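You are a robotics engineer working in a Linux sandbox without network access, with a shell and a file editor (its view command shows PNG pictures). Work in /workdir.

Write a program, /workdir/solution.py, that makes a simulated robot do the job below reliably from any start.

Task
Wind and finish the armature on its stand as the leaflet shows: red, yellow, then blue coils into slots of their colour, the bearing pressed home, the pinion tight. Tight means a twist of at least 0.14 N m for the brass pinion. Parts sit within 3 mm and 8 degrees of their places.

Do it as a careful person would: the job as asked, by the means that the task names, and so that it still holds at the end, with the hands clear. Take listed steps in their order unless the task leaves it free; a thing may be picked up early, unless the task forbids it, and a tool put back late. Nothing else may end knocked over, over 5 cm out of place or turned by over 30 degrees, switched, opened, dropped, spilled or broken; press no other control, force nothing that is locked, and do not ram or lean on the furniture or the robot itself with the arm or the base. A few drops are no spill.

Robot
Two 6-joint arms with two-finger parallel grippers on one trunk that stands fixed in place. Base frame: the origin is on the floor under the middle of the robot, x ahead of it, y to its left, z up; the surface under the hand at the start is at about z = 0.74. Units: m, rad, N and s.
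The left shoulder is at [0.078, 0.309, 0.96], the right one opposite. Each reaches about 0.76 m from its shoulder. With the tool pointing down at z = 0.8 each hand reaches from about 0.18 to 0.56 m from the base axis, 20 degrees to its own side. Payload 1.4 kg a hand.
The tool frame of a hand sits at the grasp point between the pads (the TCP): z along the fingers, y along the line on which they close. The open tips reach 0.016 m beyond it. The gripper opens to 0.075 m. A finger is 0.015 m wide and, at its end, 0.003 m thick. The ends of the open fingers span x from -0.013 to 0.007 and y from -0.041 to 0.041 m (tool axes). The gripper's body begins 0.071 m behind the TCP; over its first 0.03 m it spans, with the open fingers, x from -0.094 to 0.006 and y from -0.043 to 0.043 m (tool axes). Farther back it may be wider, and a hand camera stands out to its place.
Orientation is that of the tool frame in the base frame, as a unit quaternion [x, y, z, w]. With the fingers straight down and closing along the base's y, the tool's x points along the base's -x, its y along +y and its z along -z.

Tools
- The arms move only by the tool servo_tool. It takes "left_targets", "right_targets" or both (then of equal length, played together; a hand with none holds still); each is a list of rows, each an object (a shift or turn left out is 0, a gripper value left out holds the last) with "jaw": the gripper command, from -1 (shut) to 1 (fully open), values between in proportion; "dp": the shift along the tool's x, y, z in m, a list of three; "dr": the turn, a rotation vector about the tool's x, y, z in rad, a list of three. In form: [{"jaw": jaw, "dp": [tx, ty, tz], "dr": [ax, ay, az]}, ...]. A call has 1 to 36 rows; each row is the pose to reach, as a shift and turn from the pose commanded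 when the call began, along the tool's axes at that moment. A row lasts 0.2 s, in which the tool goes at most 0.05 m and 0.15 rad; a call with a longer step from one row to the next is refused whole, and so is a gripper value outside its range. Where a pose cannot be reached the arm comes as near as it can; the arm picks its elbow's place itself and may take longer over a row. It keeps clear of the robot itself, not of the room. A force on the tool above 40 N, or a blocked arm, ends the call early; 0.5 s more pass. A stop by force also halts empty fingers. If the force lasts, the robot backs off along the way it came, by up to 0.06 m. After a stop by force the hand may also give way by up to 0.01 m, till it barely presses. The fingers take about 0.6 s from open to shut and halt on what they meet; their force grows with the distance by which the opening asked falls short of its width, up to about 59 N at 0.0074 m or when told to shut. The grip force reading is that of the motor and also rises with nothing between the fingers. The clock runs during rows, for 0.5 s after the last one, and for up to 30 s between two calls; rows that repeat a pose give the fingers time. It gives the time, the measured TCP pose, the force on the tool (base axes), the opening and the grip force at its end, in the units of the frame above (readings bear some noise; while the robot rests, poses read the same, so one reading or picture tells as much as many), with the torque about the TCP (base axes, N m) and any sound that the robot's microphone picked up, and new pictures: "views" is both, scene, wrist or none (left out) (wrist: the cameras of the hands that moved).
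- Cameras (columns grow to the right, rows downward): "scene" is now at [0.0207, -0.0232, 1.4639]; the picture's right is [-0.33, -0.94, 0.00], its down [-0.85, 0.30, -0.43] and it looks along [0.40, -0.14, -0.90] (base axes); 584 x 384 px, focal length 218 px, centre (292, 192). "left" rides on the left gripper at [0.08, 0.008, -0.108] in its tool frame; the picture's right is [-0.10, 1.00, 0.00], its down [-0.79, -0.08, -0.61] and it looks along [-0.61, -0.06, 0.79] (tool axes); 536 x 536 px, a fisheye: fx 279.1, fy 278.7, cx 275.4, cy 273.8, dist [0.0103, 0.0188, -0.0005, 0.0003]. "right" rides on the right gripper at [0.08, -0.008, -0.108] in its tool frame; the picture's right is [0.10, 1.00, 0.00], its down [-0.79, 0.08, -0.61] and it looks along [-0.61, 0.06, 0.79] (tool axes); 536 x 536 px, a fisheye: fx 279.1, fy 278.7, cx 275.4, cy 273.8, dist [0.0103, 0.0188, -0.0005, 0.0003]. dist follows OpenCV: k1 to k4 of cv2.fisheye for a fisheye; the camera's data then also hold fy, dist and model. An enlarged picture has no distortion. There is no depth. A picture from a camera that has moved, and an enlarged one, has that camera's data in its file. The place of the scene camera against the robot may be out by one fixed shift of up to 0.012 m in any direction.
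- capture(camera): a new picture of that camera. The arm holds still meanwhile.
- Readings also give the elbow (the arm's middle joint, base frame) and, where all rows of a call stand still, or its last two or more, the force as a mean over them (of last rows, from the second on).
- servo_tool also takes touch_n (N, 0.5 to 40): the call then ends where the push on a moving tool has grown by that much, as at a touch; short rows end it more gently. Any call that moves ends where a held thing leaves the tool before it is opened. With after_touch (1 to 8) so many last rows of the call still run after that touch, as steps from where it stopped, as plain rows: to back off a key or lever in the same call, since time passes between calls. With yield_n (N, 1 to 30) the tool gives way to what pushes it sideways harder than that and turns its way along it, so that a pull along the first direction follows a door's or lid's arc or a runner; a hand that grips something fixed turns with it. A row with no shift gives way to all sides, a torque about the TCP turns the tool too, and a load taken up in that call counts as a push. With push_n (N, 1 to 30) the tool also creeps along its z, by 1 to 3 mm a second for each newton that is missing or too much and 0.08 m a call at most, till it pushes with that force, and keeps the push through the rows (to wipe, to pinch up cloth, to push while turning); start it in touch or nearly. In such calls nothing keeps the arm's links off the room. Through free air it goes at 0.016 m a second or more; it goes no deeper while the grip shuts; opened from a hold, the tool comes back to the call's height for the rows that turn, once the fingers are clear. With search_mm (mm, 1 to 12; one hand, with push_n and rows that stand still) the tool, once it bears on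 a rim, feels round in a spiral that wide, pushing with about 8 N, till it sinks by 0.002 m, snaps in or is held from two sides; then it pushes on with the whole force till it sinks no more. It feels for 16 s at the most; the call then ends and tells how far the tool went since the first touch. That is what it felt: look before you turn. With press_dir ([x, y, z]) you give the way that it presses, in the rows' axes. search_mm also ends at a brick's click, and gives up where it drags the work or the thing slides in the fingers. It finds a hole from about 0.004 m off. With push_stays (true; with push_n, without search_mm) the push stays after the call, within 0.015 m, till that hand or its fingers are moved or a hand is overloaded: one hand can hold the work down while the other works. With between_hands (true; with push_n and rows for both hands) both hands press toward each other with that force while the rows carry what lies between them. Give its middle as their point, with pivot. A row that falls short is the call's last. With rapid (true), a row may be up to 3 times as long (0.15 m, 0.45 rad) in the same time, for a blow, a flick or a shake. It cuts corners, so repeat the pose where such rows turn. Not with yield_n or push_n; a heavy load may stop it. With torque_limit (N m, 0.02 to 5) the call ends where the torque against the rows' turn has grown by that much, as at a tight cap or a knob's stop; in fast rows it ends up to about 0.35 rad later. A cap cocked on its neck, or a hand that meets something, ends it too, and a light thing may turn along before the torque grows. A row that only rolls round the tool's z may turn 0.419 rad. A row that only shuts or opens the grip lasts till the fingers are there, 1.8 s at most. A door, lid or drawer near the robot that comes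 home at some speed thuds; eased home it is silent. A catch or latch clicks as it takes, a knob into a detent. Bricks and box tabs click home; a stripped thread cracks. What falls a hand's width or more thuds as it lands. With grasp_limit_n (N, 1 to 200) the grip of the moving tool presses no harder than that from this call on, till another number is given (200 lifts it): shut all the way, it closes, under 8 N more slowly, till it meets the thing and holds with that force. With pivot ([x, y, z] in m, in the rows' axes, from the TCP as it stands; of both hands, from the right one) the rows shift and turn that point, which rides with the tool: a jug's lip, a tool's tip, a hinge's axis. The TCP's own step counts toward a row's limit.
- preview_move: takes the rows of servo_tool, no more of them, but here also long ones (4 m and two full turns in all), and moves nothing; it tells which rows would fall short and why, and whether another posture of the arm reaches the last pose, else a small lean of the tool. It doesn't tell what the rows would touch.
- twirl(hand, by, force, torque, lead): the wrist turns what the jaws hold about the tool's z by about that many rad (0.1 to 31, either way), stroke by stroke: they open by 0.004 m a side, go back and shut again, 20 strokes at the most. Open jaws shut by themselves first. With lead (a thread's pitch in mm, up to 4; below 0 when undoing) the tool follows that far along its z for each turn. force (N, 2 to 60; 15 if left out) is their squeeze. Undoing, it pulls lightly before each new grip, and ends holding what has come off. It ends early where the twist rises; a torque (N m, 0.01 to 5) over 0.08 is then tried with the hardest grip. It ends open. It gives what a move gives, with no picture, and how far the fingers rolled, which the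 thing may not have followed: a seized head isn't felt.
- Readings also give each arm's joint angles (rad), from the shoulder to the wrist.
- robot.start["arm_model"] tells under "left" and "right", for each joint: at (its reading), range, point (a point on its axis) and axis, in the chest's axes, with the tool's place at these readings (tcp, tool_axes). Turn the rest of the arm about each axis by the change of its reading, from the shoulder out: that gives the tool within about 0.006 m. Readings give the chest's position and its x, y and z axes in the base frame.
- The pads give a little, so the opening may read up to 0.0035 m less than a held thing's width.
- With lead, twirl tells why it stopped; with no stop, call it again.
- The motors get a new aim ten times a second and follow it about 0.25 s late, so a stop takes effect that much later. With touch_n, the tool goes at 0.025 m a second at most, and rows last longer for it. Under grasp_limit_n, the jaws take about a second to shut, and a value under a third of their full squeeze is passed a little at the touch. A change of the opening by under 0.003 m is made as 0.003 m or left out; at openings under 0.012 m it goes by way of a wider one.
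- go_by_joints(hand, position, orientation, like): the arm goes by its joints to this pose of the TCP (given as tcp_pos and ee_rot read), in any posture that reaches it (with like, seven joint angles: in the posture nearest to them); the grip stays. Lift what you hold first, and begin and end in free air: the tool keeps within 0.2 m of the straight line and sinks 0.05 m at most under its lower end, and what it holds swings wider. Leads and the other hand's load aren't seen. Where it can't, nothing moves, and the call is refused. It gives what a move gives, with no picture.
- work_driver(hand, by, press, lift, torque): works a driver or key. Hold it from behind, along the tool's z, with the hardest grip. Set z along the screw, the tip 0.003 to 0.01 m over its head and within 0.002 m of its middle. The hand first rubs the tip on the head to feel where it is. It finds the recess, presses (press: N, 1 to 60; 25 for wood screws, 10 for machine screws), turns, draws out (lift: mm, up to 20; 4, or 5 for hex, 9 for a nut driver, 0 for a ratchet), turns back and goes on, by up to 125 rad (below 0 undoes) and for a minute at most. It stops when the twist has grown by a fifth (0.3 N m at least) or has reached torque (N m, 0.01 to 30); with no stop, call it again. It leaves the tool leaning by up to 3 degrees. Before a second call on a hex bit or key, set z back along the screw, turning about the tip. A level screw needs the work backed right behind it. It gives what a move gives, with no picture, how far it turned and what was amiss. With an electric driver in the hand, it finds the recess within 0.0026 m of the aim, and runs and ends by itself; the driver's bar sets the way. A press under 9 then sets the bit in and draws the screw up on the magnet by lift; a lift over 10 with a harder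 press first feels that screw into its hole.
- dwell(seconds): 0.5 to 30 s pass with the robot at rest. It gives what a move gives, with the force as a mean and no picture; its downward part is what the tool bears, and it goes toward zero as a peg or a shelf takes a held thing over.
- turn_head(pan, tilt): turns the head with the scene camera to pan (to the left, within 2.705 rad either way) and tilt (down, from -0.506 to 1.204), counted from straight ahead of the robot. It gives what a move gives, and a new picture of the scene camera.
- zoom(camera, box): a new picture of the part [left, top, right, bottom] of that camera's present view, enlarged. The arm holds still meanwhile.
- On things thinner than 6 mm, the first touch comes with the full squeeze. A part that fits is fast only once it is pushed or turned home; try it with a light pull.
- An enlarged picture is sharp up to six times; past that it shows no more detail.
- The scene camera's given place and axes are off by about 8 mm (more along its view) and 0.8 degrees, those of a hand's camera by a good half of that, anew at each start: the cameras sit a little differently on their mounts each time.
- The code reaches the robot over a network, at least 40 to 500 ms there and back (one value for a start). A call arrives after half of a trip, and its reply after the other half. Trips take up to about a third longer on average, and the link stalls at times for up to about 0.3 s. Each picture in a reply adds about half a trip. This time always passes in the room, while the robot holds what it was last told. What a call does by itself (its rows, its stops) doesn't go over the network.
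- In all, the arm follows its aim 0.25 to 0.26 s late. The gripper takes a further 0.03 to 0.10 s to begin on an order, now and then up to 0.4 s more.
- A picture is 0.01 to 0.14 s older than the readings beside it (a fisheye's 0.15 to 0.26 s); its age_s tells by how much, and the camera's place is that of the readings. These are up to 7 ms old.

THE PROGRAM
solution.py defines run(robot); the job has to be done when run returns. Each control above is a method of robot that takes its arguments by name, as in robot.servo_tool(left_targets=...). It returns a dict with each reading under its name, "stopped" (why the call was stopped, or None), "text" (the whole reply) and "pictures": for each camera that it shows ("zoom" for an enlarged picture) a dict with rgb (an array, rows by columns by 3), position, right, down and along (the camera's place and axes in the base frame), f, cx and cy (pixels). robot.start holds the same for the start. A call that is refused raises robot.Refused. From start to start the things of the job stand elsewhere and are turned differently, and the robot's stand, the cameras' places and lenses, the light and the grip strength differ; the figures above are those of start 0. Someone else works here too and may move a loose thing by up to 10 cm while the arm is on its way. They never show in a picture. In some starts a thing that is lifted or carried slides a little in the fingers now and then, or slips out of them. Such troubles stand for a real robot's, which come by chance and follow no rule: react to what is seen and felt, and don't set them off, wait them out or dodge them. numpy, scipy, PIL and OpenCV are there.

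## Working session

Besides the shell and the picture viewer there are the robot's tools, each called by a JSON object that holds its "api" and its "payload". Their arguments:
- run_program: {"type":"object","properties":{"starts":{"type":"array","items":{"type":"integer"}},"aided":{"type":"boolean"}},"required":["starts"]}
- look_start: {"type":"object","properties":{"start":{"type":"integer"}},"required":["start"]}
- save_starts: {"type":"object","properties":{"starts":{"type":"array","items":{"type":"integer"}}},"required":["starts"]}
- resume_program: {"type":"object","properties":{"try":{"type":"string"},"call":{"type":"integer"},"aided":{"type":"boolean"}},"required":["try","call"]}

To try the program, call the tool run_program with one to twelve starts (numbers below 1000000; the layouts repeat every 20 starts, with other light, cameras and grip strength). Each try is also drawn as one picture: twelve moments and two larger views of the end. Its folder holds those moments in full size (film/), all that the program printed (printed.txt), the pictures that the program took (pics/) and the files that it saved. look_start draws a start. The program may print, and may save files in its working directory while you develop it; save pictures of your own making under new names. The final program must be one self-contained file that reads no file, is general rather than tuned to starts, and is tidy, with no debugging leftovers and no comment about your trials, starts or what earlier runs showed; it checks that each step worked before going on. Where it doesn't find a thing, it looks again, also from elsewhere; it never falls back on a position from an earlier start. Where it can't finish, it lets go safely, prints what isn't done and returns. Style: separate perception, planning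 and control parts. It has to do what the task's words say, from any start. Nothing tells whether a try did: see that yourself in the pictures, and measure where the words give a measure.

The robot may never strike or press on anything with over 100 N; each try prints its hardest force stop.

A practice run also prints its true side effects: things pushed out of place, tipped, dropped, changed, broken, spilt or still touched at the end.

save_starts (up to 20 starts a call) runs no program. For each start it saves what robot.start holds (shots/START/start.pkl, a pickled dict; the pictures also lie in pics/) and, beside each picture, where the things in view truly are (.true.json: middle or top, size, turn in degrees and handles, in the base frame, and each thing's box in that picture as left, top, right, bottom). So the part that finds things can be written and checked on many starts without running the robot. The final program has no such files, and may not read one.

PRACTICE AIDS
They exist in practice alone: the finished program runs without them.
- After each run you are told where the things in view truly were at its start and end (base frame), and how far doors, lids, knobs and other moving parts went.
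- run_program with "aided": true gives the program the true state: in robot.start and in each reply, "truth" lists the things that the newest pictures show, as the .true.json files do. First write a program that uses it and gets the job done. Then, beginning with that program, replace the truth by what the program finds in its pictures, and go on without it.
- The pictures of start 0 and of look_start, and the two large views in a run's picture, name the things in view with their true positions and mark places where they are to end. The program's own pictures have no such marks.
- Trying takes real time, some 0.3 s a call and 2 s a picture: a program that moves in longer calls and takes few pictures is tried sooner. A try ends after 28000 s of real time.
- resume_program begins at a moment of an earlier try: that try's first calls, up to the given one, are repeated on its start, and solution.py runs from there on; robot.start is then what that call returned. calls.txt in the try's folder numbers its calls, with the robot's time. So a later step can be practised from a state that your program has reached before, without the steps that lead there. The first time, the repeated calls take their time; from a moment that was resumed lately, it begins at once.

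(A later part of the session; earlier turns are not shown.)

```bash
cd /workdir && ls && ls src dev && wc -l src/*.py && cat build.sh && cat src/00_head.py src/10_geometry.py src/20_fit.py
```

```text
__pycache__
build.sh
dev
mont.py
pics
runs
shots
solution.py
src
start0
view
dev:
an10.py
an20.py
an3.py
an7.py
an8.py
an9.py
base0.py
cal.py
cal1.py
cal2.py
cal3.py
cal4.py
cal5.py
cal6.py
cal7.py
cal8.py
corefr.pkl
dbg.py
dv.py
e1.py
e10.py
e11.py
e12.py
e13.py
e14.py
e15.py
e16.py
e17.py
e18.py
e19.py
e2.py
e20.py
e21.py
e22.py
e23.py
e24.py
e25.py
e26.py
e27.py
e3.py
e30.py
e31.py
e32.py
e4.py
e5.py
e6.py
e7.py
e8.py
e9.py
enum1.py
enum2.py
fits.py
full.py
kin0.py
moves.py
nop.py
rackfr.pkl
rescale.py
rest.py
src_031
src_040
standfr.pkl
sumlog.py
t.py
t_find.py
t_plan.py
t_plan2.py

src:
00_head.py
10_geometry.py
20_fit.py
30_shapes.py
40_find.py
50_kinematics.py
55_plan.py
57_grasps.py
60_arm.py
65_hand.py
70_bench.py
80_job.py
   13 src/00_head.py
   86 src/10_geometry.py
  294 src/20_fit.py
  228 src/30_shapes.py
  132 src/40_find.py
   71 src/50_kinematics.py
  101 src/55_plan.py
  186 src/57_grasps.py
  216 src/60_arm.py
  127 src/65_hand.py
   86 src/70_bench.py
  456 src/80_job.py
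 1996 total
#!/bin/sh
# usage: build.sh [extra.py]   (with an extra file the dev harness and the "#dev" lines are included)
cd /workdir
if [ -n "$1" ]; then cat src/*.py dev/dbg.py "$@" > solution.py; else cat src/*.py | grep -v '#dev$' > solution.py; fi
python3 -m py_compile solution.py
"""Winds and finishes an armature on its stand."""

import copy
from contextlib import suppress
from functools import cached_property, partial
from itertools import permutations, takewhile

import cv2
import numpy as np
from scipy.ndimage import maximum_filter1d
from scipy.spatial.transform import Rotation


# ======================================================================================
# Geometry: a pose is a 4 x 4 matrix, lengths are in metres
# ======================================================================================

MM = 1e-3
DEG = np.pi / 180
X, Y, Z = np.eye(3)
ORIGIN = np.zeros(3)


def rotation(vector):
    return Rotation.from_rotvec(np.asarray(vector, float)).as_matrix()


def rotation_vector(matrix):
    return Rotation.from_matrix(matrix).as_rotvec()


def pose(position=ORIGIN, axes=np.eye(3)):
    result = np.eye(4)
    result[:3, :3], result[:3, 3] = axes, position
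    return result


def inverse(frame):
    return pose(-frame[:3, :3].T @ frame[:3, 3], frame[:3, :3].T)


def apply(frame, points):
    return np.asarray(points) @ frame[:3, :3].T + frame[:3, 3]


def upright(position, heading=0.0):
    return pose(position, rotation(heading * Z))


def shifted(frame, shift):
    return pose(frame[:3, 3] + shift, frame[:3, :3])


def nudged(frame, step):
    """The frame shifted by step[:3] and turned about its origin by step[3:] (outer axes)."""
    return pose(frame[:3, 3] + step[:3], rotation(step[3:]) @ frame[:3, :3])


def difference(goal, frame):
    """The step that nudges frame onto goal."""
    return np.r_[goal[:3, 3] - frame[:3, 3], rotation_vector(goal[:3, :3] @ frame[:3, :3].T)]


def unit(vectors):
    return vectors / (np.linalg.norm(vectors, axis=-1, keepdims=True) + 1e-12)


def norm(vector):
    return float(np.linalg.norm(vector))


def wrap(angle, period=2 * np.pi):
    return (angle + period / 2) % period - period / 2


def heading_of(frame):
    return np.arctan2(frame[1, 0], frame[0, 0])


def lean_of(frame):
    return np.arccos(np.clip(frame[2, 2], -1, 1))


def radial(angles):
    angles = np.asarray(angles, float)
    return np.stack([np.cos(angles), np.sin(angles), np.zeros_like(angles)], -1)


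def rectangle(half_x, half_y, height=0.0):
    return np.array([[half_x, half_y, height], [-half_x, half_y, height],
                     [-half_x, -half_y, height], [half_x, -half_y, height]], float)


def rings(*profile, count=72):
    """The corners of a body of revolution, from its (radius, height) profile."""
    out = radial(np.arange(count) * 2 * np.pi / count)
    return np.vstack([out * radius + height * Z for radius, height in profile])


# ======================================================================================
# Perception: pictures, and fitting the outline of a known shape to them
# ======================================================================================

class View:
    """A white-balanced picture with its camera."""

    def __init__(self, picture, white=np.ones(3)):
        self.rgb = cv2.GaussianBlur(picture["rgb"].astype(np.float32), (0, 0), 0.7)
        self.rgb *= (white.mean() / white).astype(np.float32)
        axes = np.column_stack([picture["right"], picture["down"], picture["along"]])
        self.pose = pose(picture["position"], Rotation.from_matrix(axes).as_matrix())
        self.focal = np.array([picture["f"], picture.get("fy", picture["f"])])
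        self.centre = np.array([picture["cx"], picture["cy"]]) - 0.5
        self.dist = picture["dist"] if picture.get("model") == "fisheye" else None
        self.size = np.array(self.rgb.shape[1::-1])

    @cached_property
    def hsv(self):
        return to_hsv(self.rgb)

    @property
    def eye(self):
        return self.pose[:3, 3]

    def project(self, points):
        local = (np.asarray(points) - self.eye) @ self.pose[:3, :3]
        if self.dist is None:
            return self.centre + self.focal * local[..., :2] / np.maximum(local[..., 2:], 1e-4)
        off_axis = np.linalg.norm(local[..., :2], axis=-1, keepdims=True) + 1e-12
        angle = np.arctan2(off_axis, local[..., 2:])
        bent = angle * np.polyval(np.r_[self.dist[::-1], 1.0], angle ** 2)
        return self.centre + self.focal * bent * local[..., :2] / off_axis

    def ray(self, pixels):
        flat = (np.asarray(pixels, float) - self.centre) / self.focal
        if self.dist is not None:
            bent = np.linalg.norm(flat, axis=-1, keepdims=True) + 1e-12
            angle = bent
            for _ in range(8):
                angle = bent / np.polyval(np.r_[self.dist[::-1], 1.0], angle ** 2)
            flat = flat / bent * np.tan(np.minimum(angle, 1.5))
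        return unit(np.concatenate([flat, np.ones_like(flat[..., :1])], -1)) @ self.pose[:3, :3].T

    def on_level(self, pixels, height):
        """Where the rays of these pixels meet the level plane at this height."""
        rays = self.ray(pixels)
        return self.eye + rays * (height - self.eye[2]) / np.minimum(rays[..., 2:], -1e-3)

    def shows(self, pixels, border=4):
        return np.all((pixels > border) & (pixels < self.size - 1 - border), axis=-1)

    def pixels_per_metre(self, point):
        side = unit(np.cross(point - self.eye, self.pose[:3, 1])) * MM
        return norm(self.project(point + side) - self.project(point)) / MM

    def sample(self, pixels):
        grid = pixels.astype(np.float32)
        return cv2.remap(self.rgb, grid[..., 0], grid[..., 1], cv2.INTER_LINEAR, borderMode=cv2.BORDER_REPLICATE)

    def colours_at(self, pixels):
        index = np.clip(np.rint(pixels).astype(int), 0, self.size - 1)
        return self.hsv[index[..., 1], index[..., 0]]


def to_hsv(rgb):
    return cv2.cvtColor(np.ascontiguousarray(rgb, np.float32), cv2.COLOR_RGB2HSV)


def colour(hue, spread, least, most=1.0, darkest=14.0):
    """A test on HSV values for a range of hue and saturation."""
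    def test(hsv):
        return ((np.abs(wrap(hsv[..., 0] - hue, 360.0)) <= spread) & (hsv[..., 1] >= least)
                & (hsv[..., 1] <= most) & (hsv[..., 2] >= darkest))
    return test


def border_of(inside):
    """An edge test: this colour on the inner side and another on the outer."""
    return lambda a, b: inside(a) & ~inside(b)


def between(outside, ratio):
    """An edge test: this colour on the outer side, and the inner side darker by this ratio."""
    return lambda a, b: outside(b) & (a[..., 2] < ratio * b[..., 2])


def brighter(ratio, inside=None):
    """An edge test: the inner side is brighter by this ratio (darker, for a ratio under 1)."""
    def test(a, b):
        step = a[..., 2] > ratio * b[..., 2] if ratio > 1 else a[..., 2] < ratio * b[..., 2]
        return step if inside is None else step & inside(a)
    return test


class Outline:
    """Points on the visible edges of a shape, in its own frame, as seen from an eye.

    Each point has the edge's direction, a direction into the inner side and a colour test.
    Sizes are given in millimetres.
    """

    def __init__(self, eye):
        self.eye = eye / MM
        self.tests, self.rows = [], []

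    def add(self, points, along, inward, test):
        if test not in self.tests:
            self.tests.append(test)
        kind = np.full((len(points), 1), self.tests.index(test))
        self.rows.append(np.hstack([points, np.broadcast_to(along, points.shape),
                                    np.broadcast_to(inward, points.shape), kind]))

    def line(self, start, end, inward, test, gap=1.5):
        start, end = np.asarray(start, float), np.asarray(end, float)
        count = max(1, int(round(norm(end - start) / gap)))
        share = (np.arange(count)[:, None] + 0.5) / count
        self.add(start + share * (end - start), unit(end - start), inward, test)

    def loop(self, corners, test, gap=1.5, trim=0.1):
        """A flat convex face; the edges stop short of its corners."""
        corners = np.asarray(corners, float)
        for start, end in zip(corners, np.roll(corners, -1, 0)):
            cut = trim * (end - start)
            self.line(start + cut, end - cut, unit(corners.mean(0) - (start + end) / 2), test, gap)

    def silhouette(self, corners, test, count=60):
        """The rim of the convex body that these corners span."""
        middle = corners.mean(0)
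        ahead = unit(middle - self.eye)
        side = unit(np.cross(ahead, Z + 0.01 * X))
        seen = (corners - self.eye) @ np.column_stack([side, np.cross(ahead, side), ahead])
        flat = (seen[:, :2] / seen[:, 2:] * 1e3).astype(np.float32)
        order = cv2.convexHull(flat, returnPoints=False).ravel()
        order = np.roll(order, -order.argmin())
        order = np.r_[order, order[0]]
        run = np.r_[0, np.cumsum(np.linalg.norm(np.diff(flat[order].astype(float), axis=0), axis=1))]
        spots = np.interp((np.arange(count) + 0.5) / count * run[-1], run, np.arange(len(order)))
        starts, ends = corners[order[spots.astype(int)]], corners[order[spots.astype(int) + 1]]
        points = starts + (spots % 1)[:, None] * (ends - starts)
        self.add(points, unit(ends - starts), unit(middle - points), test)

    def sweep(self, sections, test, gap=1.5):
        """The two rims of a bar that runs through these cross-sections."""
        for first, second in zip(sections, sections[1:]):
            way = second.mean(0) - first.mean(0)
            across = np.cross(way, first.mean(0) - self.eye)
            if norm(across) > 0.3 * norm(way) * norm(first.mean(0) - self.eye):
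                for side in (unit(across), -unit(across)):
                    outmost = ((first + second) @ side).argmax()
                    self.line(first[outmost], second[outmost], -side, test, gap)

    def circle(self, radius, height, test, inward=(-1, 0), side=0, count=60):
        """A level circle; inward is (outward, upward); side 1 or -1 keeps its near or far part."""
        out = radial((np.arange(count) + 0.5) * 2 * np.pi / count)
        if side:
            out = out[side * (out @ self.eye - radius) > 0.1 * norm(self.eye[:2])]
        self.add(out * radius + height * Z, np.cross(Z, out), inward[0] * out + inward[1] * Z, test)

    def flanks(self, radius, low, high, test, gap=1.5):
        """The two straight sides of an upright cylinder."""
        distance = norm(self.eye[:2])
        if distance > 1.5 * radius:
            for sign in (-1, 1):
                out = radial(np.arctan2(self.eye[1], self.eye[0]) + sign * np.arccos(radius / distance))
                self.line(out * radius + low * Z, out * radius + high * Z, -out, test, gap)

    def hide(self, radius, low, high):
        """Drops the points so far that lie behind this upright cylinder."""
        rows = np.vstack(self.rows)
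        start, way = rows[:, :3], self.eye - rows[:, :3]
        square = (way[:, :2] ** 2).sum(1) + 1e-9
        nearest = -(start[:, :2] * way[:, :2]).sum(1) / square
        half = np.sqrt(np.maximum(nearest ** 2 - ((start[:, :2] ** 2).sum(1) - radius ** 2) / square, 0))
        levels = (np.array([[low], [high]]) - start[:, 2]) / (way[:, 2] + 1e-9)
        enter = np.maximum(np.maximum(nearest - half, levels.min(0)), 0)
        leave = np.minimum(np.minimum(nearest + half, levels.max(0)), 1)
        self.rows = [rows[leave <= enter]]


class Probes:
    """The outline of a shape laid over a view: short scan lines across its edges."""

    SIDE = 3

    def __init__(self, view, shape, frame):
        outline = shape(apply(inverse(frame), view.eye))
        rows = np.vstack(outline.rows)
        points = rows[:, :3] * MM
        pixels, along, inward = (view.project(apply(frame, points + 0.1 * MM * way))
                                 for way in (0, rows[:, 3:6], rows[:, 6:9]))
        along = along - pixels
        step = 0.1 * MM * view.pixels_per_metre(frame[:3, 3])
        normals = unit(along[:, ::-1] * (1, -1))
        facing = ((inward - pixels) * normals).sum(1)
        keep = view.shows(pixels) & (np.linalg.norm(along, axis=1) > 0.15 * step) & (np.abs(facing) > 0.08 * step)
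        self.view, self.tests, self.kinds = view, outline.tests, rows[keep, 9]
        self.points, self.pixels = points[keep], pixels[keep]
        self.normals = (-np.sign(facing)[:, None] * normals)[keep]

    def passes(self, inner, outer):
        passed = np.zeros(inner.shape[:-1], bool)
        for kind, test in enumerate(self.tests):
            rows = self.kinds == kind
            passed[rows] = test(inner[rows], outer[rows])
        return passed

    def best_shift(self, reach, stride):
        """The shift in the picture, within reach, at which most colour tests pass, and their share."""
        steps = np.arange(-(reach // stride), reach // stride + 1) * stride
        shifts = np.stack(np.meshgrid(steps, steps), -1).reshape(-1, 2)
        if not len(self.points):
            return np.zeros(2), 0.0
        spots, side = self.pixels[:, None] + shifts, max(stride, 2.0) * self.normals[:, None]
        score = self.passes(self.view.colours_at(spots - side), self.view.colours_at(spots + side)).mean(0)
        score = cv2.GaussianBlur(score.reshape(len(steps), -1), (0, 0), 0.6).ravel()
        return shifts[score.argmax()], score.max()

    def scan(self, reach):
        """Finds along each scan line the colour steps that pass its test, as offsets in pixels."""
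        self.offsets = np.full((len(self.points), 1), 1e3)
        if not len(self.points):
            return
        steps = np.arange(-reach - self.SIDE, reach + self.SIDE + 1)
        lines = self.pixels[:, None] + steps[:, None] * self.normals[:, None]
        across = self.normals[:, None, ::-1] * (1, -1)
        profile = sum(self.view.sample(lines + k * across) for k in (-1.2, 0, 1.2)) / 3
        slope = np.pad(profile[:, 2:] - profile[:, :-2], ((0, 0), (1, 1), (0, 0)))
        slope = np.linalg.norm(slope - 0.6 * slope.mean(-1, keepdims=True), axis=-1)
        before, here, after = (slope[:, self.SIDE + k:len(steps) - self.SIDE + k] for k in (-1, 0, 1))
        hsv = to_hsv(profile)
        found = (here >= before) & (here > after) & (here > 1.5)
        found &= here > 0.6 * maximum_filter1d(slope, 7, axis=1)[:, self.SIDE:-self.SIDE]
        found &= self.passes(hsv[:, :-2 * self.SIDE], hsv[:, 2 * self.SIDE:]) & self.view.shows(lines[:, self.SIDE:-self.SIDE])
        peak = 0.5 * (before - after) / np.minimum(before - 2 * here + after, -1e-6)
        self.offsets = np.where(found, steps[self.SIDE:-self.SIDE] + peak, 1e3)

    def offsets_at(self, frame):
        return ((self.view.project(apply(frame, self.points)) - self.pixels) * self.normals).sum(1)

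    def misses(self, frame):
        """How far each point lies from the nearest step on its scan line."""
        gaps = self.offsets - self.offsets_at(frame)[:, None]
        return gaps[np.arange(len(gaps)), np.abs(gaps).argmin(1)]


class Fit:
    """A fitted pose, the share of the outline that supports it in each view, and its doubt."""

    def __init__(self, frame, shares, doubt):
        self.pose, self.shares, self.doubt = frame, shares, doubt
        self.share = float(np.mean(shares))


def spread(shift, lean, turn):
    """How far a pose may be from its guess: in millimetres, and degrees of lean and of turn."""
    return np.r_[np.broadcast_to(shift, 3) * MM, lean * DEG, lean * DEG, turn * DEG]


def slide_onto(view, shape, guess, reach):
    """The guess moved across the view, by up to reach, to where its outline matches best."""
    scale = view.pixels_per_metre(guess[:3, 3])
    pixels = max(reach * scale, 4.0)
    shift, score = Probes(view, shape, guess).best_shift(pixels, float(np.clip(pixels / 16, 1.5, 5)))
    ray = view.ray(view.project(guess[:3, 3]) + shift)
    return pose(view.eye + ray * norm(guess[:3, 3] - view.eye), guess[:3, :3]), score


def fit_shape(views, shape, guess, leeway, reach=2 * MM, start=None):
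    """The pose at which the shape's outline lies on the edges in the views.

    The leeway holds it to the guess along the shape's own axes; reach is how far edges are sought.
    """
    frame = guess if start is None else start
    to_own = np.kron(np.eye(2), guess[:3, :3].T) / leeway[:, None]
    for share_of_reach in (1.0, 0.5, 0.25, 0.0):
        probes = [Probes(view, shape, frame) for view in views]
        widths = [max(2.5, share_of_reach * reach * view.pixels_per_metre(frame[:3, 3])) for view in views]
        for probe, width in zip(probes, widths):
            probe.scan(int(width) + 2)
        slopes = [np.column_stack([(probe.offsets_at(nudged(frame, 1e-5 * e)) - probe.offsets_at(frame)) / 1e-5
                                   for e in np.eye(6)]) for probe in probes]
        for narrowing in (1.2, 1.0, 0.8, 0.7, 0.6):
            normal, pull = to_own.T @ to_own, to_own.T @ to_own @ difference(guess, frame)
            for probe, slope, width in zip(probes, slopes, widths):
                misses = probe.misses(frame)
                weights = np.maximum(1 - (misses / (narrowing * width)) ** 2, 0) ** 2 / max(1.0, 0.4 * width) ** 2
                normal += slope.T @ (weights[:, None] * slope)
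                pull += slope.T @ (weights * misses)
            frame = nudged(frame, np.linalg.solve(normal, pull))
    shares = [np.mean(np.abs(probe.misses(frame)) < 1.2) if len(probe.points) > 10 else 0.0 for probe in probes]
    return Fit(frame, shares, np.sqrt(np.diag(np.linalg.inv(normal))))
```

```bash
cd /workdir && cat src/30_shapes.py src/40_find.py src/50_kinematics.py
```

```text
# ======================================================================================
# Perception: the shapes of the things (millimetres, each in its own frame, z up)
# ======================================================================================

is_red = colour(0, 11, 0.45)
is_yellow = colour(50, 9, 0.55)
is_blue = colour(222, 14, 0.45)
is_stand_blue = colour(203, 22, 0.17, 0.75)
is_copper = colour(20, 10, 0.45)
is_wood = colour(32, 9, 0.27, 0.68)
is_teal = colour(168, 13, 0.35)
is_green = colour(148, 18, 0.2, darkest=8)
is_brass = colour(41, 8, 0.45)
is_cream = colour(50, 18, 0.13, 0.48)
COIL_COLOURS = {"red": is_red, "yellow": is_yellow, "blue": is_blue}

LIGHTER, DARKER, MUCH_DARKER = brighter(1.15), brighter(0.87), brighter(0.72)
EDGE_OF = {tint: border_of(tint) for tint in (is_red, is_yellow, is_blue, is_stand_blue, is_wood,
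                                              is_teal, is_green, is_brass, is_cream)}
HOLE_IN = {tint: between(tint, 0.7) for tint in (is_red, is_yellow, is_blue, is_wood)}
BOSS_FOOT, BOSS_RIM = brighter(0.9, is_stand_blue), brighter(1.15, is_stand_blue)


def on_stand(inner, outer):
    return ~is_stand_blue(inner) & is_stand_blue(outer)


def copper_edge(inner, outer):
    other = (outer[..., 1] < inner[..., 1] - 0.13) | (np.abs(wrap(outer[..., 0] - inner[..., 0], 360.0)) > 13)
    return is_copper(inner) & other


def any_edge(inner, outer):
    return (np.abs(inner[..., 2] - outer[..., 2]) > 0.08 * outer[..., 2]) | (outer[..., 1] > inner[..., 1] + 0.15)


def fingers_shape(opening, eye):
    """Both fingers at this opening, in the tool's frame."""
    outline, half = Outline(eye), opening / MM / 2
    for side in (-1, 1):
        outer = [(6, side * (half + y), z) for y, z in ((2.94, 14.5), (7.66, -12), (11.78, -22), (16.77, -34))]
        inner = [(x, side * (half + y), z) for x, y, z in ((-4, -0.2, 13), (-15.4, 0.2, 5), (-24.2, 0.7, -5), (-41.9, 1.8, -27))]
        for corners, inward in ((outer, -side * Y), (inner, side * Y)):
            for start, end in zip(corners, corners[1:]):
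                outline.line(start, end, inward, MUCH_DARKER)
        outline.line((5.5, side * (half + 0.9), 16), (5.5, side * (half + 2.1), 16), -Z, MUCH_DARKER, 0.3)
    return outline


def stand_shape(eye):
    """Origin on the bench under the socket; the socket's slot runs along y."""
    outline = Outline(eye)
    outline.silhouette(np.vstack([rectangle(50 - dx, 60 - dy, z) for dx, dy, z in (
        (0, 2.5, 0), (2.5, 0, 0), (0, 2.5, 6.9), (2.5, 0, 6.9), (1.8, 1.8, 10.6))]), EDGE_OF[is_stand_blue], 150)
    for corner in rectangle(38, 48):
        outline.silhouette(corner + rings((4.2, 10.6), (4.2, 13.2), (3.6, 13.8), count=6)[:, [1, 0, 2]], on_stand, 18)
    outline.hide(20, 0, 40)
    outline.circle(20.1, 10.6, BOSS_FOOT, (0, 1), side=1)
    outline.circle(20.1, 32.1, BOSS_RIM, side=1)
    outline.silhouette(np.vstack([rectangle(10.5 - cut, 14.9 - cut, z) for cut, z in ((0, 32.3), (0, 39.7), (2.5, 42.2))]),
                       on_stand, 50)
    return outline


SLOTS = [(rotation((75 + 30 * k) * DEG * Z), list(COIL_COLOURS)[k // 2 % 3]) for k in range(12)]


def add_stripes(outline):
    for axes, name in SLOTS:
        edge, (out, side, _) = EDGE_OF[COIL_COLOURS[name]], axes.T
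        if out @ (outline.eye - 30 * out) > 0.3 * norm(outline.eye[:2]):
            outline.line(axes @ (30, -1.7, -26.3), axes @ (30, 1.7, -26.3), Z, edge, 1)
            for sign in (-1, 1):
                outline.line(axes @ (30, sign * 2.53, -2), axes @ (30, sign * 2.53, -25.3), -sign * side, edge, 2)


def core_shape(eye, heads=0.0):
    """Origin on the axis at the slots' tops; the cross pin and the red slots lie along y. Coils stand out by heads."""
    outline = Outline(eye)
    steepness = outline.eye[2] / norm(outline.eye)
    for axes, name in SLOTS:
        tint, (out, side, _) = COIL_COLOURS[name], axes.T
        if steepness > 0.25:
            outline.line(axes @ (16.84, -3.5, 0), axes @ (16.84, 3.5, 0), out, EDGE_OF[tint], 1.3)
            for sign in (-1, 1):
                outline.line(axes @ (19.8, sign * 4.83, 0), axes @ (28, sign * 4.83, 0), -sign * side, EDGE_OF[tint], 1.3)
        if steepness > 0.5:
            outline.loop((rectangle(3.78, 2.37, -1.14) + 23 * X) @ axes.T, HOLE_IN[tint], 1.5, 0.15)
    add_stripes(outline)
    outline.hide(7, 0, 70)
    if heads:
        outline.hide(20, -2, heads - 3)
    return outline


SHAFT_TOP = 66.6


def armature_shape(rings_on, eye):
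    """The wound core's stripes and shaft, less what rings (radius, bottom, top) on it or over it hide."""
    outline = Outline(eye)
    add_stripes(outline)
    outline.flanks(5.58, 30, 45.5, any_edge, 1)
    outline.flanks(3.97, 48.5, 55.5, any_edge, 0.7)
    for radius, height in ((7.07, 27.83), (5.58, 28.43), (5.58, 46.06), (4.7, 46.88), (3.97, 47.08)):
        outline.circle(radius, height, any_edge, (0, 1), side=1, count=40)
    outline.circle(3.38, SHAFT_TOP, any_edge, count=24)
    for ring in rings_on:
        outline.hide(*ring)
    return outline


COIL_HEIGHTS = {"red": 45.0, "yellow": 53.0, "blue": 61.0}
LEG = 22.22


def bar_section(middle, wide, half_wide, half_thick, rounding, thick=Y):
    angles = (np.arange(16) + 0.5) * np.pi / 8
    u = np.sign(np.cos(angles)) * (half_wide - rounding) + rounding * np.cos(angles)
    v = np.sign(np.sin(angles)) * (half_thick - rounding) + rounding * np.sin(angles)
    return np.asarray(middle, float) + np.outer(u, wide) + np.outer(v, thick)


def coil_shape(name, low, eye):
    """Origin between the legs' ends, the head bowed toward y; the legs show from low upward."""
    outline = Outline(eye)
    head, edge = COIL_HEIGHTS[name] - 3.38, EDGE_OF[COIL_COLOURS[name]]
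    for side in (-1, 1):
        spine = [((side * LEG, 0, max(low, 4.3)), side * X)]
        for angle, bow in ((0, 0), (30, 0), (60, 0.26), (90, 1.64)):
            out = side * np.cos(angle * DEG) * X + np.sin(angle * DEG) * Z
            spine.append(((side * (LEG - 7.05), bow, head - 7.05) + 7.05 * out, out))
        spine.append(((side * 10.9, 2.96, head), Z))
        point = [] if low else [bar_section((side * LEG, 0, 0.3), side * X, 1.5, 1.0, 0.5)]
        outline.sweep(point + [bar_section(middle, wide, 2.99, 1.78, 0.9) for middle, wide in spine], copper_edge)
    sleeve = [bar_section((10.07 * t, 4.4 - t * t, head), Z, 3.38, 1.94, 0) for t in np.linspace(-1, 1, 5)]
    outline.sweep(sleeve, edge, 1.2)
    for side, corners in ((-1, sleeve[0][::4]), (1, sleeve[-1][::4])):
        sight = unit(outline.eye - corners.mean(0))
        for start, end in zip(corners, np.roll(corners, -1, 0)):
            if unit((start + end) / 2 - corners.mean(0)) @ sight > 0.3 and abs(sight[0]) < 0.6:
                outline.line(0.85 * start + 0.15 * end, 0.15 * start + 0.85 * end, -side * X, edge, 1.0)
    return outline


RACK_PLACES = 42.0 * (np.arange(6) - 2.5)
RACK_FLOOR, RACK_TOP = 6.0, 22.05


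def rack_shape(empty, eye):
    """Origin on the bench under its middle, long along y; the holes of the empty places show."""
    outline = Outline(eye)
    outline.silhouette(np.vstack([rectangle(35.9, 125.7, z) for z in (0, RACK_TOP)]), EDGE_OF[is_wood], 260)
    for place, y in enumerate(RACK_PLACES):
        for x in (-LEG, LEG):
            corners = rectangle(4.5, 3.31, RACK_TOP) + (x, y, 0)
            if place in empty:
                outline.loop(corners, HOLE_IN[is_wood], 0.7, 0.08)
            else:
                outline.line(corners[0], corners[3], -X, HOLE_IN[is_wood], 1.2)
                outline.line(corners[1], corners[2], X, HOLE_IN[is_wood], 1.2)
    return outline


def tube(radius, height, cut=0.3):
    return rings((radius - cut, 0), (radius, cut), (radius, height - cut), (radius - cut, height))


def band_shape(eye):
    outline = Outline(eye)
    outline.silhouette(tube(29.65, 11.2), EDGE_OF[is_cream], 100)
    outline.circle(27.04, 11.2, EDGE_OF[is_cream], (1, 0), side=1)
    outline.circle(29.31, 10.99, LIGHTER, side=1)
    outline.circle(27.04, 10.99, LIGHTER, (1, 0), side=-1)
    return outline


def collar_shape(eye):
    outline = Outline(eye)
    outline.silhouette(tube(10.59, 7.67), EDGE_OF[is_teal])
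    outline.circle(10.55, 7.51, LIGHTER, side=1)
    outline.circle(5.82, 7.46, DARKER)
    return outline


def fan_shape(eye):
    outline = Outline(eye)
    outline.circle(26.84, 0, EDGE_OF[is_green], (-1, 1), side=1, count=160)
    outline.flanks(26.84, 0, 6.19, EDGE_OF[is_green], 1)
    outline.circle(10.05, 9.44, LIGHTER, count=40)
    outline.circle(5.91, 9.24, DARKER, count=40)
    return outline


def bearing_shape(eye):
    outline = Outline(eye)
    outline.circle(9.21, 8.25, MUCH_DARKER, side=1)
    outline.circle(8.78, 6.76, MUCH_DARKER, side=-1)
    outline.circle(6.1, 7.58, MUCH_DARKER, (1, 0), side=-1, count=40)
    outline.circle(6.39, 6.79, MUCH_DARKER, (1, 0), side=1, count=40)
    outline.circle(4.35, 7.61, DARKER, count=30)
    outline.silhouette(tube(10.99, 8.27, 0.55), any_edge, 50)
    return outline


def pinion_shape(eye):
    outline, top = Outline(eye), 17.56 * Z
    outline.circle(4.36, top[2], any_edge, count=40)
    for out in radial(np.arange(14) * np.pi / 7):
        across, nearness = np.cross(Z, out), out @ unit(outline.eye * (1, 1, 0))
        edge = EDGE_OF[is_brass] if nearness < -0.3 else any_edge
        for side in (-1, 1):
            outline.line(10.77 * out + 1.53 * side * across + top, 12.76 * out + 0.87 * side * across + top, -side * across, edge, 0.8)
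        tip = np.array([13.06 * out - 0.53 * across, 13.06 * out + 0.53 * across])
        outline.line(*(tip + top), -out, edge, 0.5)
        if nearness > 0.6:
            outline.line(*(tip + 4.41 * Z), Z, EDGE_OF[is_brass], 0.5)
    return outline


def on_shaft(shape, eye):
    """A ring's shape, less what the shaft through it hides."""
    outline = shape(eye)
    if shape is not pinion_shape:
        outline.hide(4.4, 0, 40)
    return outline


# ======================================================================================
# Perception: finding the things on the bench
# ======================================================================================

BENCH = 0.74


def bench_white(picture):
    """The colour that the grey bench has in this picture."""
    view = View(picture)
    spots = np.array([(x, y, BENCH) for x in np.linspace(0.25, 0.55, 20) for y in np.linspace(-0.45, 0.35, 40)])
    pixels = view.project(spots)
    colours = view.sample(pixels[view.shows(pixels)][None])[0]
    return np.median(colours[colours.sum(1) > 0.7 * np.percentile(colours.sum(1), 70)], axis=0)


def patches(view, mask, height, gap):
    """The mask's patches, laid on the level at this height: middle, heading of the width, width, length."""
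    size = max(1, int(gap * view.pixels_per_metre(view.on_level(view.size / 2, height))))
    mask = cv2.morphologyEx(mask.astype(np.uint8), cv2.MORPH_CLOSE, np.ones((size, size), np.uint8))
    found = []
    for contour in cv2.findContours(mask, cv2.RETR_EXTERNAL, cv2.CHAIN_APPROX_NONE)[0]:
        if len(contour) >= 8:
            middle, sides, angle = cv2.minAreaRect(view.on_level(contour[:, 0], height)[:, :2].astype(np.float32))
            found.append((np.array(middle), (angle + 90 * (sides[0] > sides[1])) * DEG, min(sides), max(sides)))
    return found


def tinted(tint):
    return lambda view: tint(view.hsv)


def slot_colours(view):
    return is_red(view.hsv) | is_yellow(view.hsv) | is_blue(view.hsv)


def dark_spots(view):
    light = view.hsv[..., 2]
    size = 2 * int(4 * MM * view.pixels_per_metre(view.on_level(view.size / 2, BENCH))) + 3
    return (light < 0.62 * cv2.morphologyEx(light, cv2.MORPH_CLOSE, np.ones((size, size), np.uint8))) & (view.hsv[..., 1] < 0.3)


class Thing:
    """What a thing looks like. Its patch in a picture lies at some height and has a width and length (mm)."""

    def __init__(self, name, shape, mask, level, widths, lengths, radius, height, headings=(0,), origin=0.0, squared=False):
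        self.name, self.shape, self.mask = name, shape, mask
        self.widths, self.lengths = np.array(widths) * MM, np.array(lengths) * MM
        self.level, self.radius, self.height, self.origin = level * MM, radius * MM, height * MM, origin * MM
        self.headings, self.squared = np.array(headings) * DEG, squared

    def sightings(self, view, allowed=lambda point: True):
        """Where the thing might stand in this view, the likeliest first, with their scores."""
        found = []
        for middle, heading, width, length in patches(view, self.mask(view), BENCH + self.level, 0.2 * self.radius):
            point = np.r_[middle, BENCH + self.origin]
            if self.widths[0] < width < self.widths[1] and self.lengths[0] < length < self.lengths[1] and allowed(point):
                guess, score = self.best_heading(view, upright(point, heading * self.squared), 0.5 * self.radius)
                found.append((on_bench(view, guess, self.origin), score))
        return sorted(found, key=lambda sighting: -sighting[1])

    def best_heading(self, view, guess, reach):
        return max((slide_onto(view, self.shape, guess @ upright(ORIGIN, turn), reach) for turn in self.headings),
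                   key=lambda match: match[1])


def on_bench(view, frame, origin):
    """The frame moved along the line of sight till it stands at its height over the bench."""
    return pose(view.on_level(view.project(frame[:3, 3]), BENCH + origin), frame[:3, :3])


STAND = Thing("stand", stand_shape, tinted(is_stand_blue), 6, (85, 125), (105, 150), 78, 42, squared=True)
RACK = Thing("rack", partial(rack_shape, ()), tinted(is_wood), 14, (60, 135), (225, 300), 60, 67, squared=True)
CORE = Thing("core", core_shape, slot_colours, 92, (35, 80), (50, 105), 30, 169, np.arange(0, 180, 7.5), origin=102)
BAND = Thing("band", band_shape, tinted(is_cream), 6, (25, 75), (48, 90), 29.5, 11.5)
COLLAR = Thing("collar", collar_shape, tinted(is_teal), 4, (12, 28), (15, 36), 10.4, 7.6)
FAN = Thing("fan", fan_shape, tinted(is_green), 4, (35, 64), (43, 72), 26.7, 9.5)
BEARING = Thing("bearing", bearing_shape, dark_spots, 6, (8, 28), (12, 36), 10.7, 8.3)
PINION = Thing("pinion", pinion_shape, tinted(is_brass), 9, (16, 36), (20, 52), 12.8, 17.5, np.arange(0, 25, 4.3))
RINGS = (BAND, COLLAR, FAN, BEARING, PINION)


def in_rack(place, bow):
    """The pose, in the rack's frame, of a coil in this place; bow is 1 or -1."""
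    return upright(np.array([0, RACK_PLACES[place], RACK_FLOOR]) * MM, (1 - bow) * np.pi / 2)


def racked_coil(name):
    return partial(coil_shape, name, RACK_TOP - RACK_FLOOR + 2)


def find_coils(view, rack):
    """The colour and the bow of the coil in each place of the rack that holds one."""
    coils = {}
    for place in range(len(RACK_PLACES)):
        scores = {}
        for name, tint in COIL_COLOURS.items():
            for bow in (1, -1):
                frame = rack @ in_rack(place, bow)
                sleeve = [(x, 4, COIL_HEIGHTS[name] - z) for x in range(-8, 9, 2) for z in (0.5, 2, 3.5)]
                showing = max(tint(view.colours_at(view.project(apply(frame, (sleeve + lean * Y) * MM)))).mean()
                              for lean in (-2, 0, 2))
                if showing > 0.5:
                    scores[name, bow] = showing + fit_shape([view], racked_coil(name), frame, spread(1, 2, 1), 1.5 * MM).share
        if scores:
            coils[place] = max(scores, key=scores.get)
    return coils


def find_leaflet(view):
    """The two ends of the leaflet's foot, left one first, or None."""
    light = cv2.GaussianBlur(view.hsv[..., 2], (0, 0), 1.0)
    paper = (light > 1.3 * np.median(light[len(light) // 3:])) & (view.hsv[..., 1] < 0.2)
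    paper = cv2.morphologyEx(paper.astype(np.uint8), cv2.MORPH_CLOSE, np.ones((5, 5), np.uint8))
    paper = cv2.morphologyEx(paper, cv2.MORPH_OPEN, np.ones((7, 7), np.uint8))
    for contour in sorted(cv2.findContours(paper, cv2.RETR_EXTERNAL, cv2.CHAIN_APPROX_NONE)[0], key=cv2.contourArea)[::-1]:
        corners = view.on_level(cv2.approxPolyDP(cv2.convexHull(contour), 4, True)[:, 0], BENCH)
        sides = [(a, b) for a, b in zip(corners, np.roll(corners, -1, 0)) if abs(a[1] - b[1]) > 0.15]
        if sides and corners[:, 0].min() > 0.4:
            return sorted(min(sides, key=lambda side: side[0][0] + side[1][0]), key=lambda corner: -corner[1])
    return None


def before_leaflet(foot, eye, point):
    """Whether this point on the bench is in plain view, and not just a picture on the leaflet."""
    if foot is None:
        return True
    left, right = foot
    side = lambda a, b: np.cross(b - a, point - a)[2]
    return side(left, right) < 0 or side(eye, left) > 0.01 or side(eye, right) < -0.01


# ======================================================================================
# Planning: the arm's kinematics
# ======================================================================================

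JOINTS = [0, 1, 3, 4, 5, 6]


class Kinematics:
    """One arm's six joints, from the model that the robot gives at the start."""

    def __init__(self, start, side):
        model, chest = start["arm_model"][side], np.array(start["chest position"])
        self.home = np.array(model["at"])[JOINTS]
        self.low, self.high = np.array(model["range"])[JOINTS].T
        self.points = np.array(model["point"])[JOINTS] + chest
        self.axes = unit(np.array(model["axis"])[JOINTS])
        self.crosses = [np.cross(np.eye(3), axis) for axis in self.axes]
        self.tool = pose(model["tcp"] + chest, Rotation.from_matrix(np.transpose(model["tool_axes"])).as_matrix())

    def corrected(self, errors):
        """The same arm with errors in its six joint readings and in the place of its base."""
        other = copy.copy(self)
        other.home, other.points, other.tool = self.home - errors[:6], self.points + errors[6:], shifted(self.tool, errors[6:])
        return other

    def chain(self, joints):
        """The tool's pose and its Jacobian."""
        link, axes, points = np.eye(4), [], []
        for axis, cross, point, angle in zip(self.axes, self.crosses, self.points, joints - self.home):
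            axes.append(link[:3, :3] @ axis)
            points.append(apply(link, point))
            turn = np.eye(3) + np.sin(angle) * cross + (1 - np.cos(angle)) * cross @ cross
            link = link @ pose(point - turn @ point, turn)
        tool = link @ self.tool
        return tool, np.vstack([np.cross(axes, tool[:3, 3] - np.array(points)).T, np.transpose(axes)])

    def forward(self, joints):
        return self.chain(joints)[0]

    def bearing(self, point):
        """The direction in which the arm reaches out to this point."""
        way = point - self.points[0]
        return np.arctan2(way[1], way[0])

    def solve(self, goal, joints=None):
        """The joint angles for a tool pose, limits aside, or None where the arm is too short."""
        if joints is None:
            bearing = self.bearing(goal[:3, 3])
            turn = wrap(np.arctan2(-goal[0, 1], goal[1, 1]) - bearing)
            joints = np.array([self.axes[0, 2] * bearing, 0.6, 1.3, 1.0, np.pi / 2, np.sign(self.axes[5, 2]) * turn])
        for _ in range(30):
            tool, jacobian = self.chain(joints)
            error = difference(goal, tool)
            if np.abs(error).max() < 1e-6:
                return joints
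            step = np.linalg.solve(jacobian.T @ jacobian + 1e-6 * np.eye(6), jacobian.T @ error)
            joints = joints + step * min(1.0, 0.5 / np.abs(step).max())
        return None

    def margin(self, joints):
        """How far the joints are from their nearest limit; the stretched elbow counts as one."""
        if joints is None:
            return -np.pi
        return min((joints - self.low).min(), (self.high - joints).min(), 0.55 * (joints[2] - 0.3))


def hand_axes(heading, tilt):
    """Fingers down, the camera looking along heading, the tips swung ahead by tilt."""
    return rotation(heading * Z) @ rotation(-tilt * Y) @ np.diag([-1.0, 1.0, -1.0])
```

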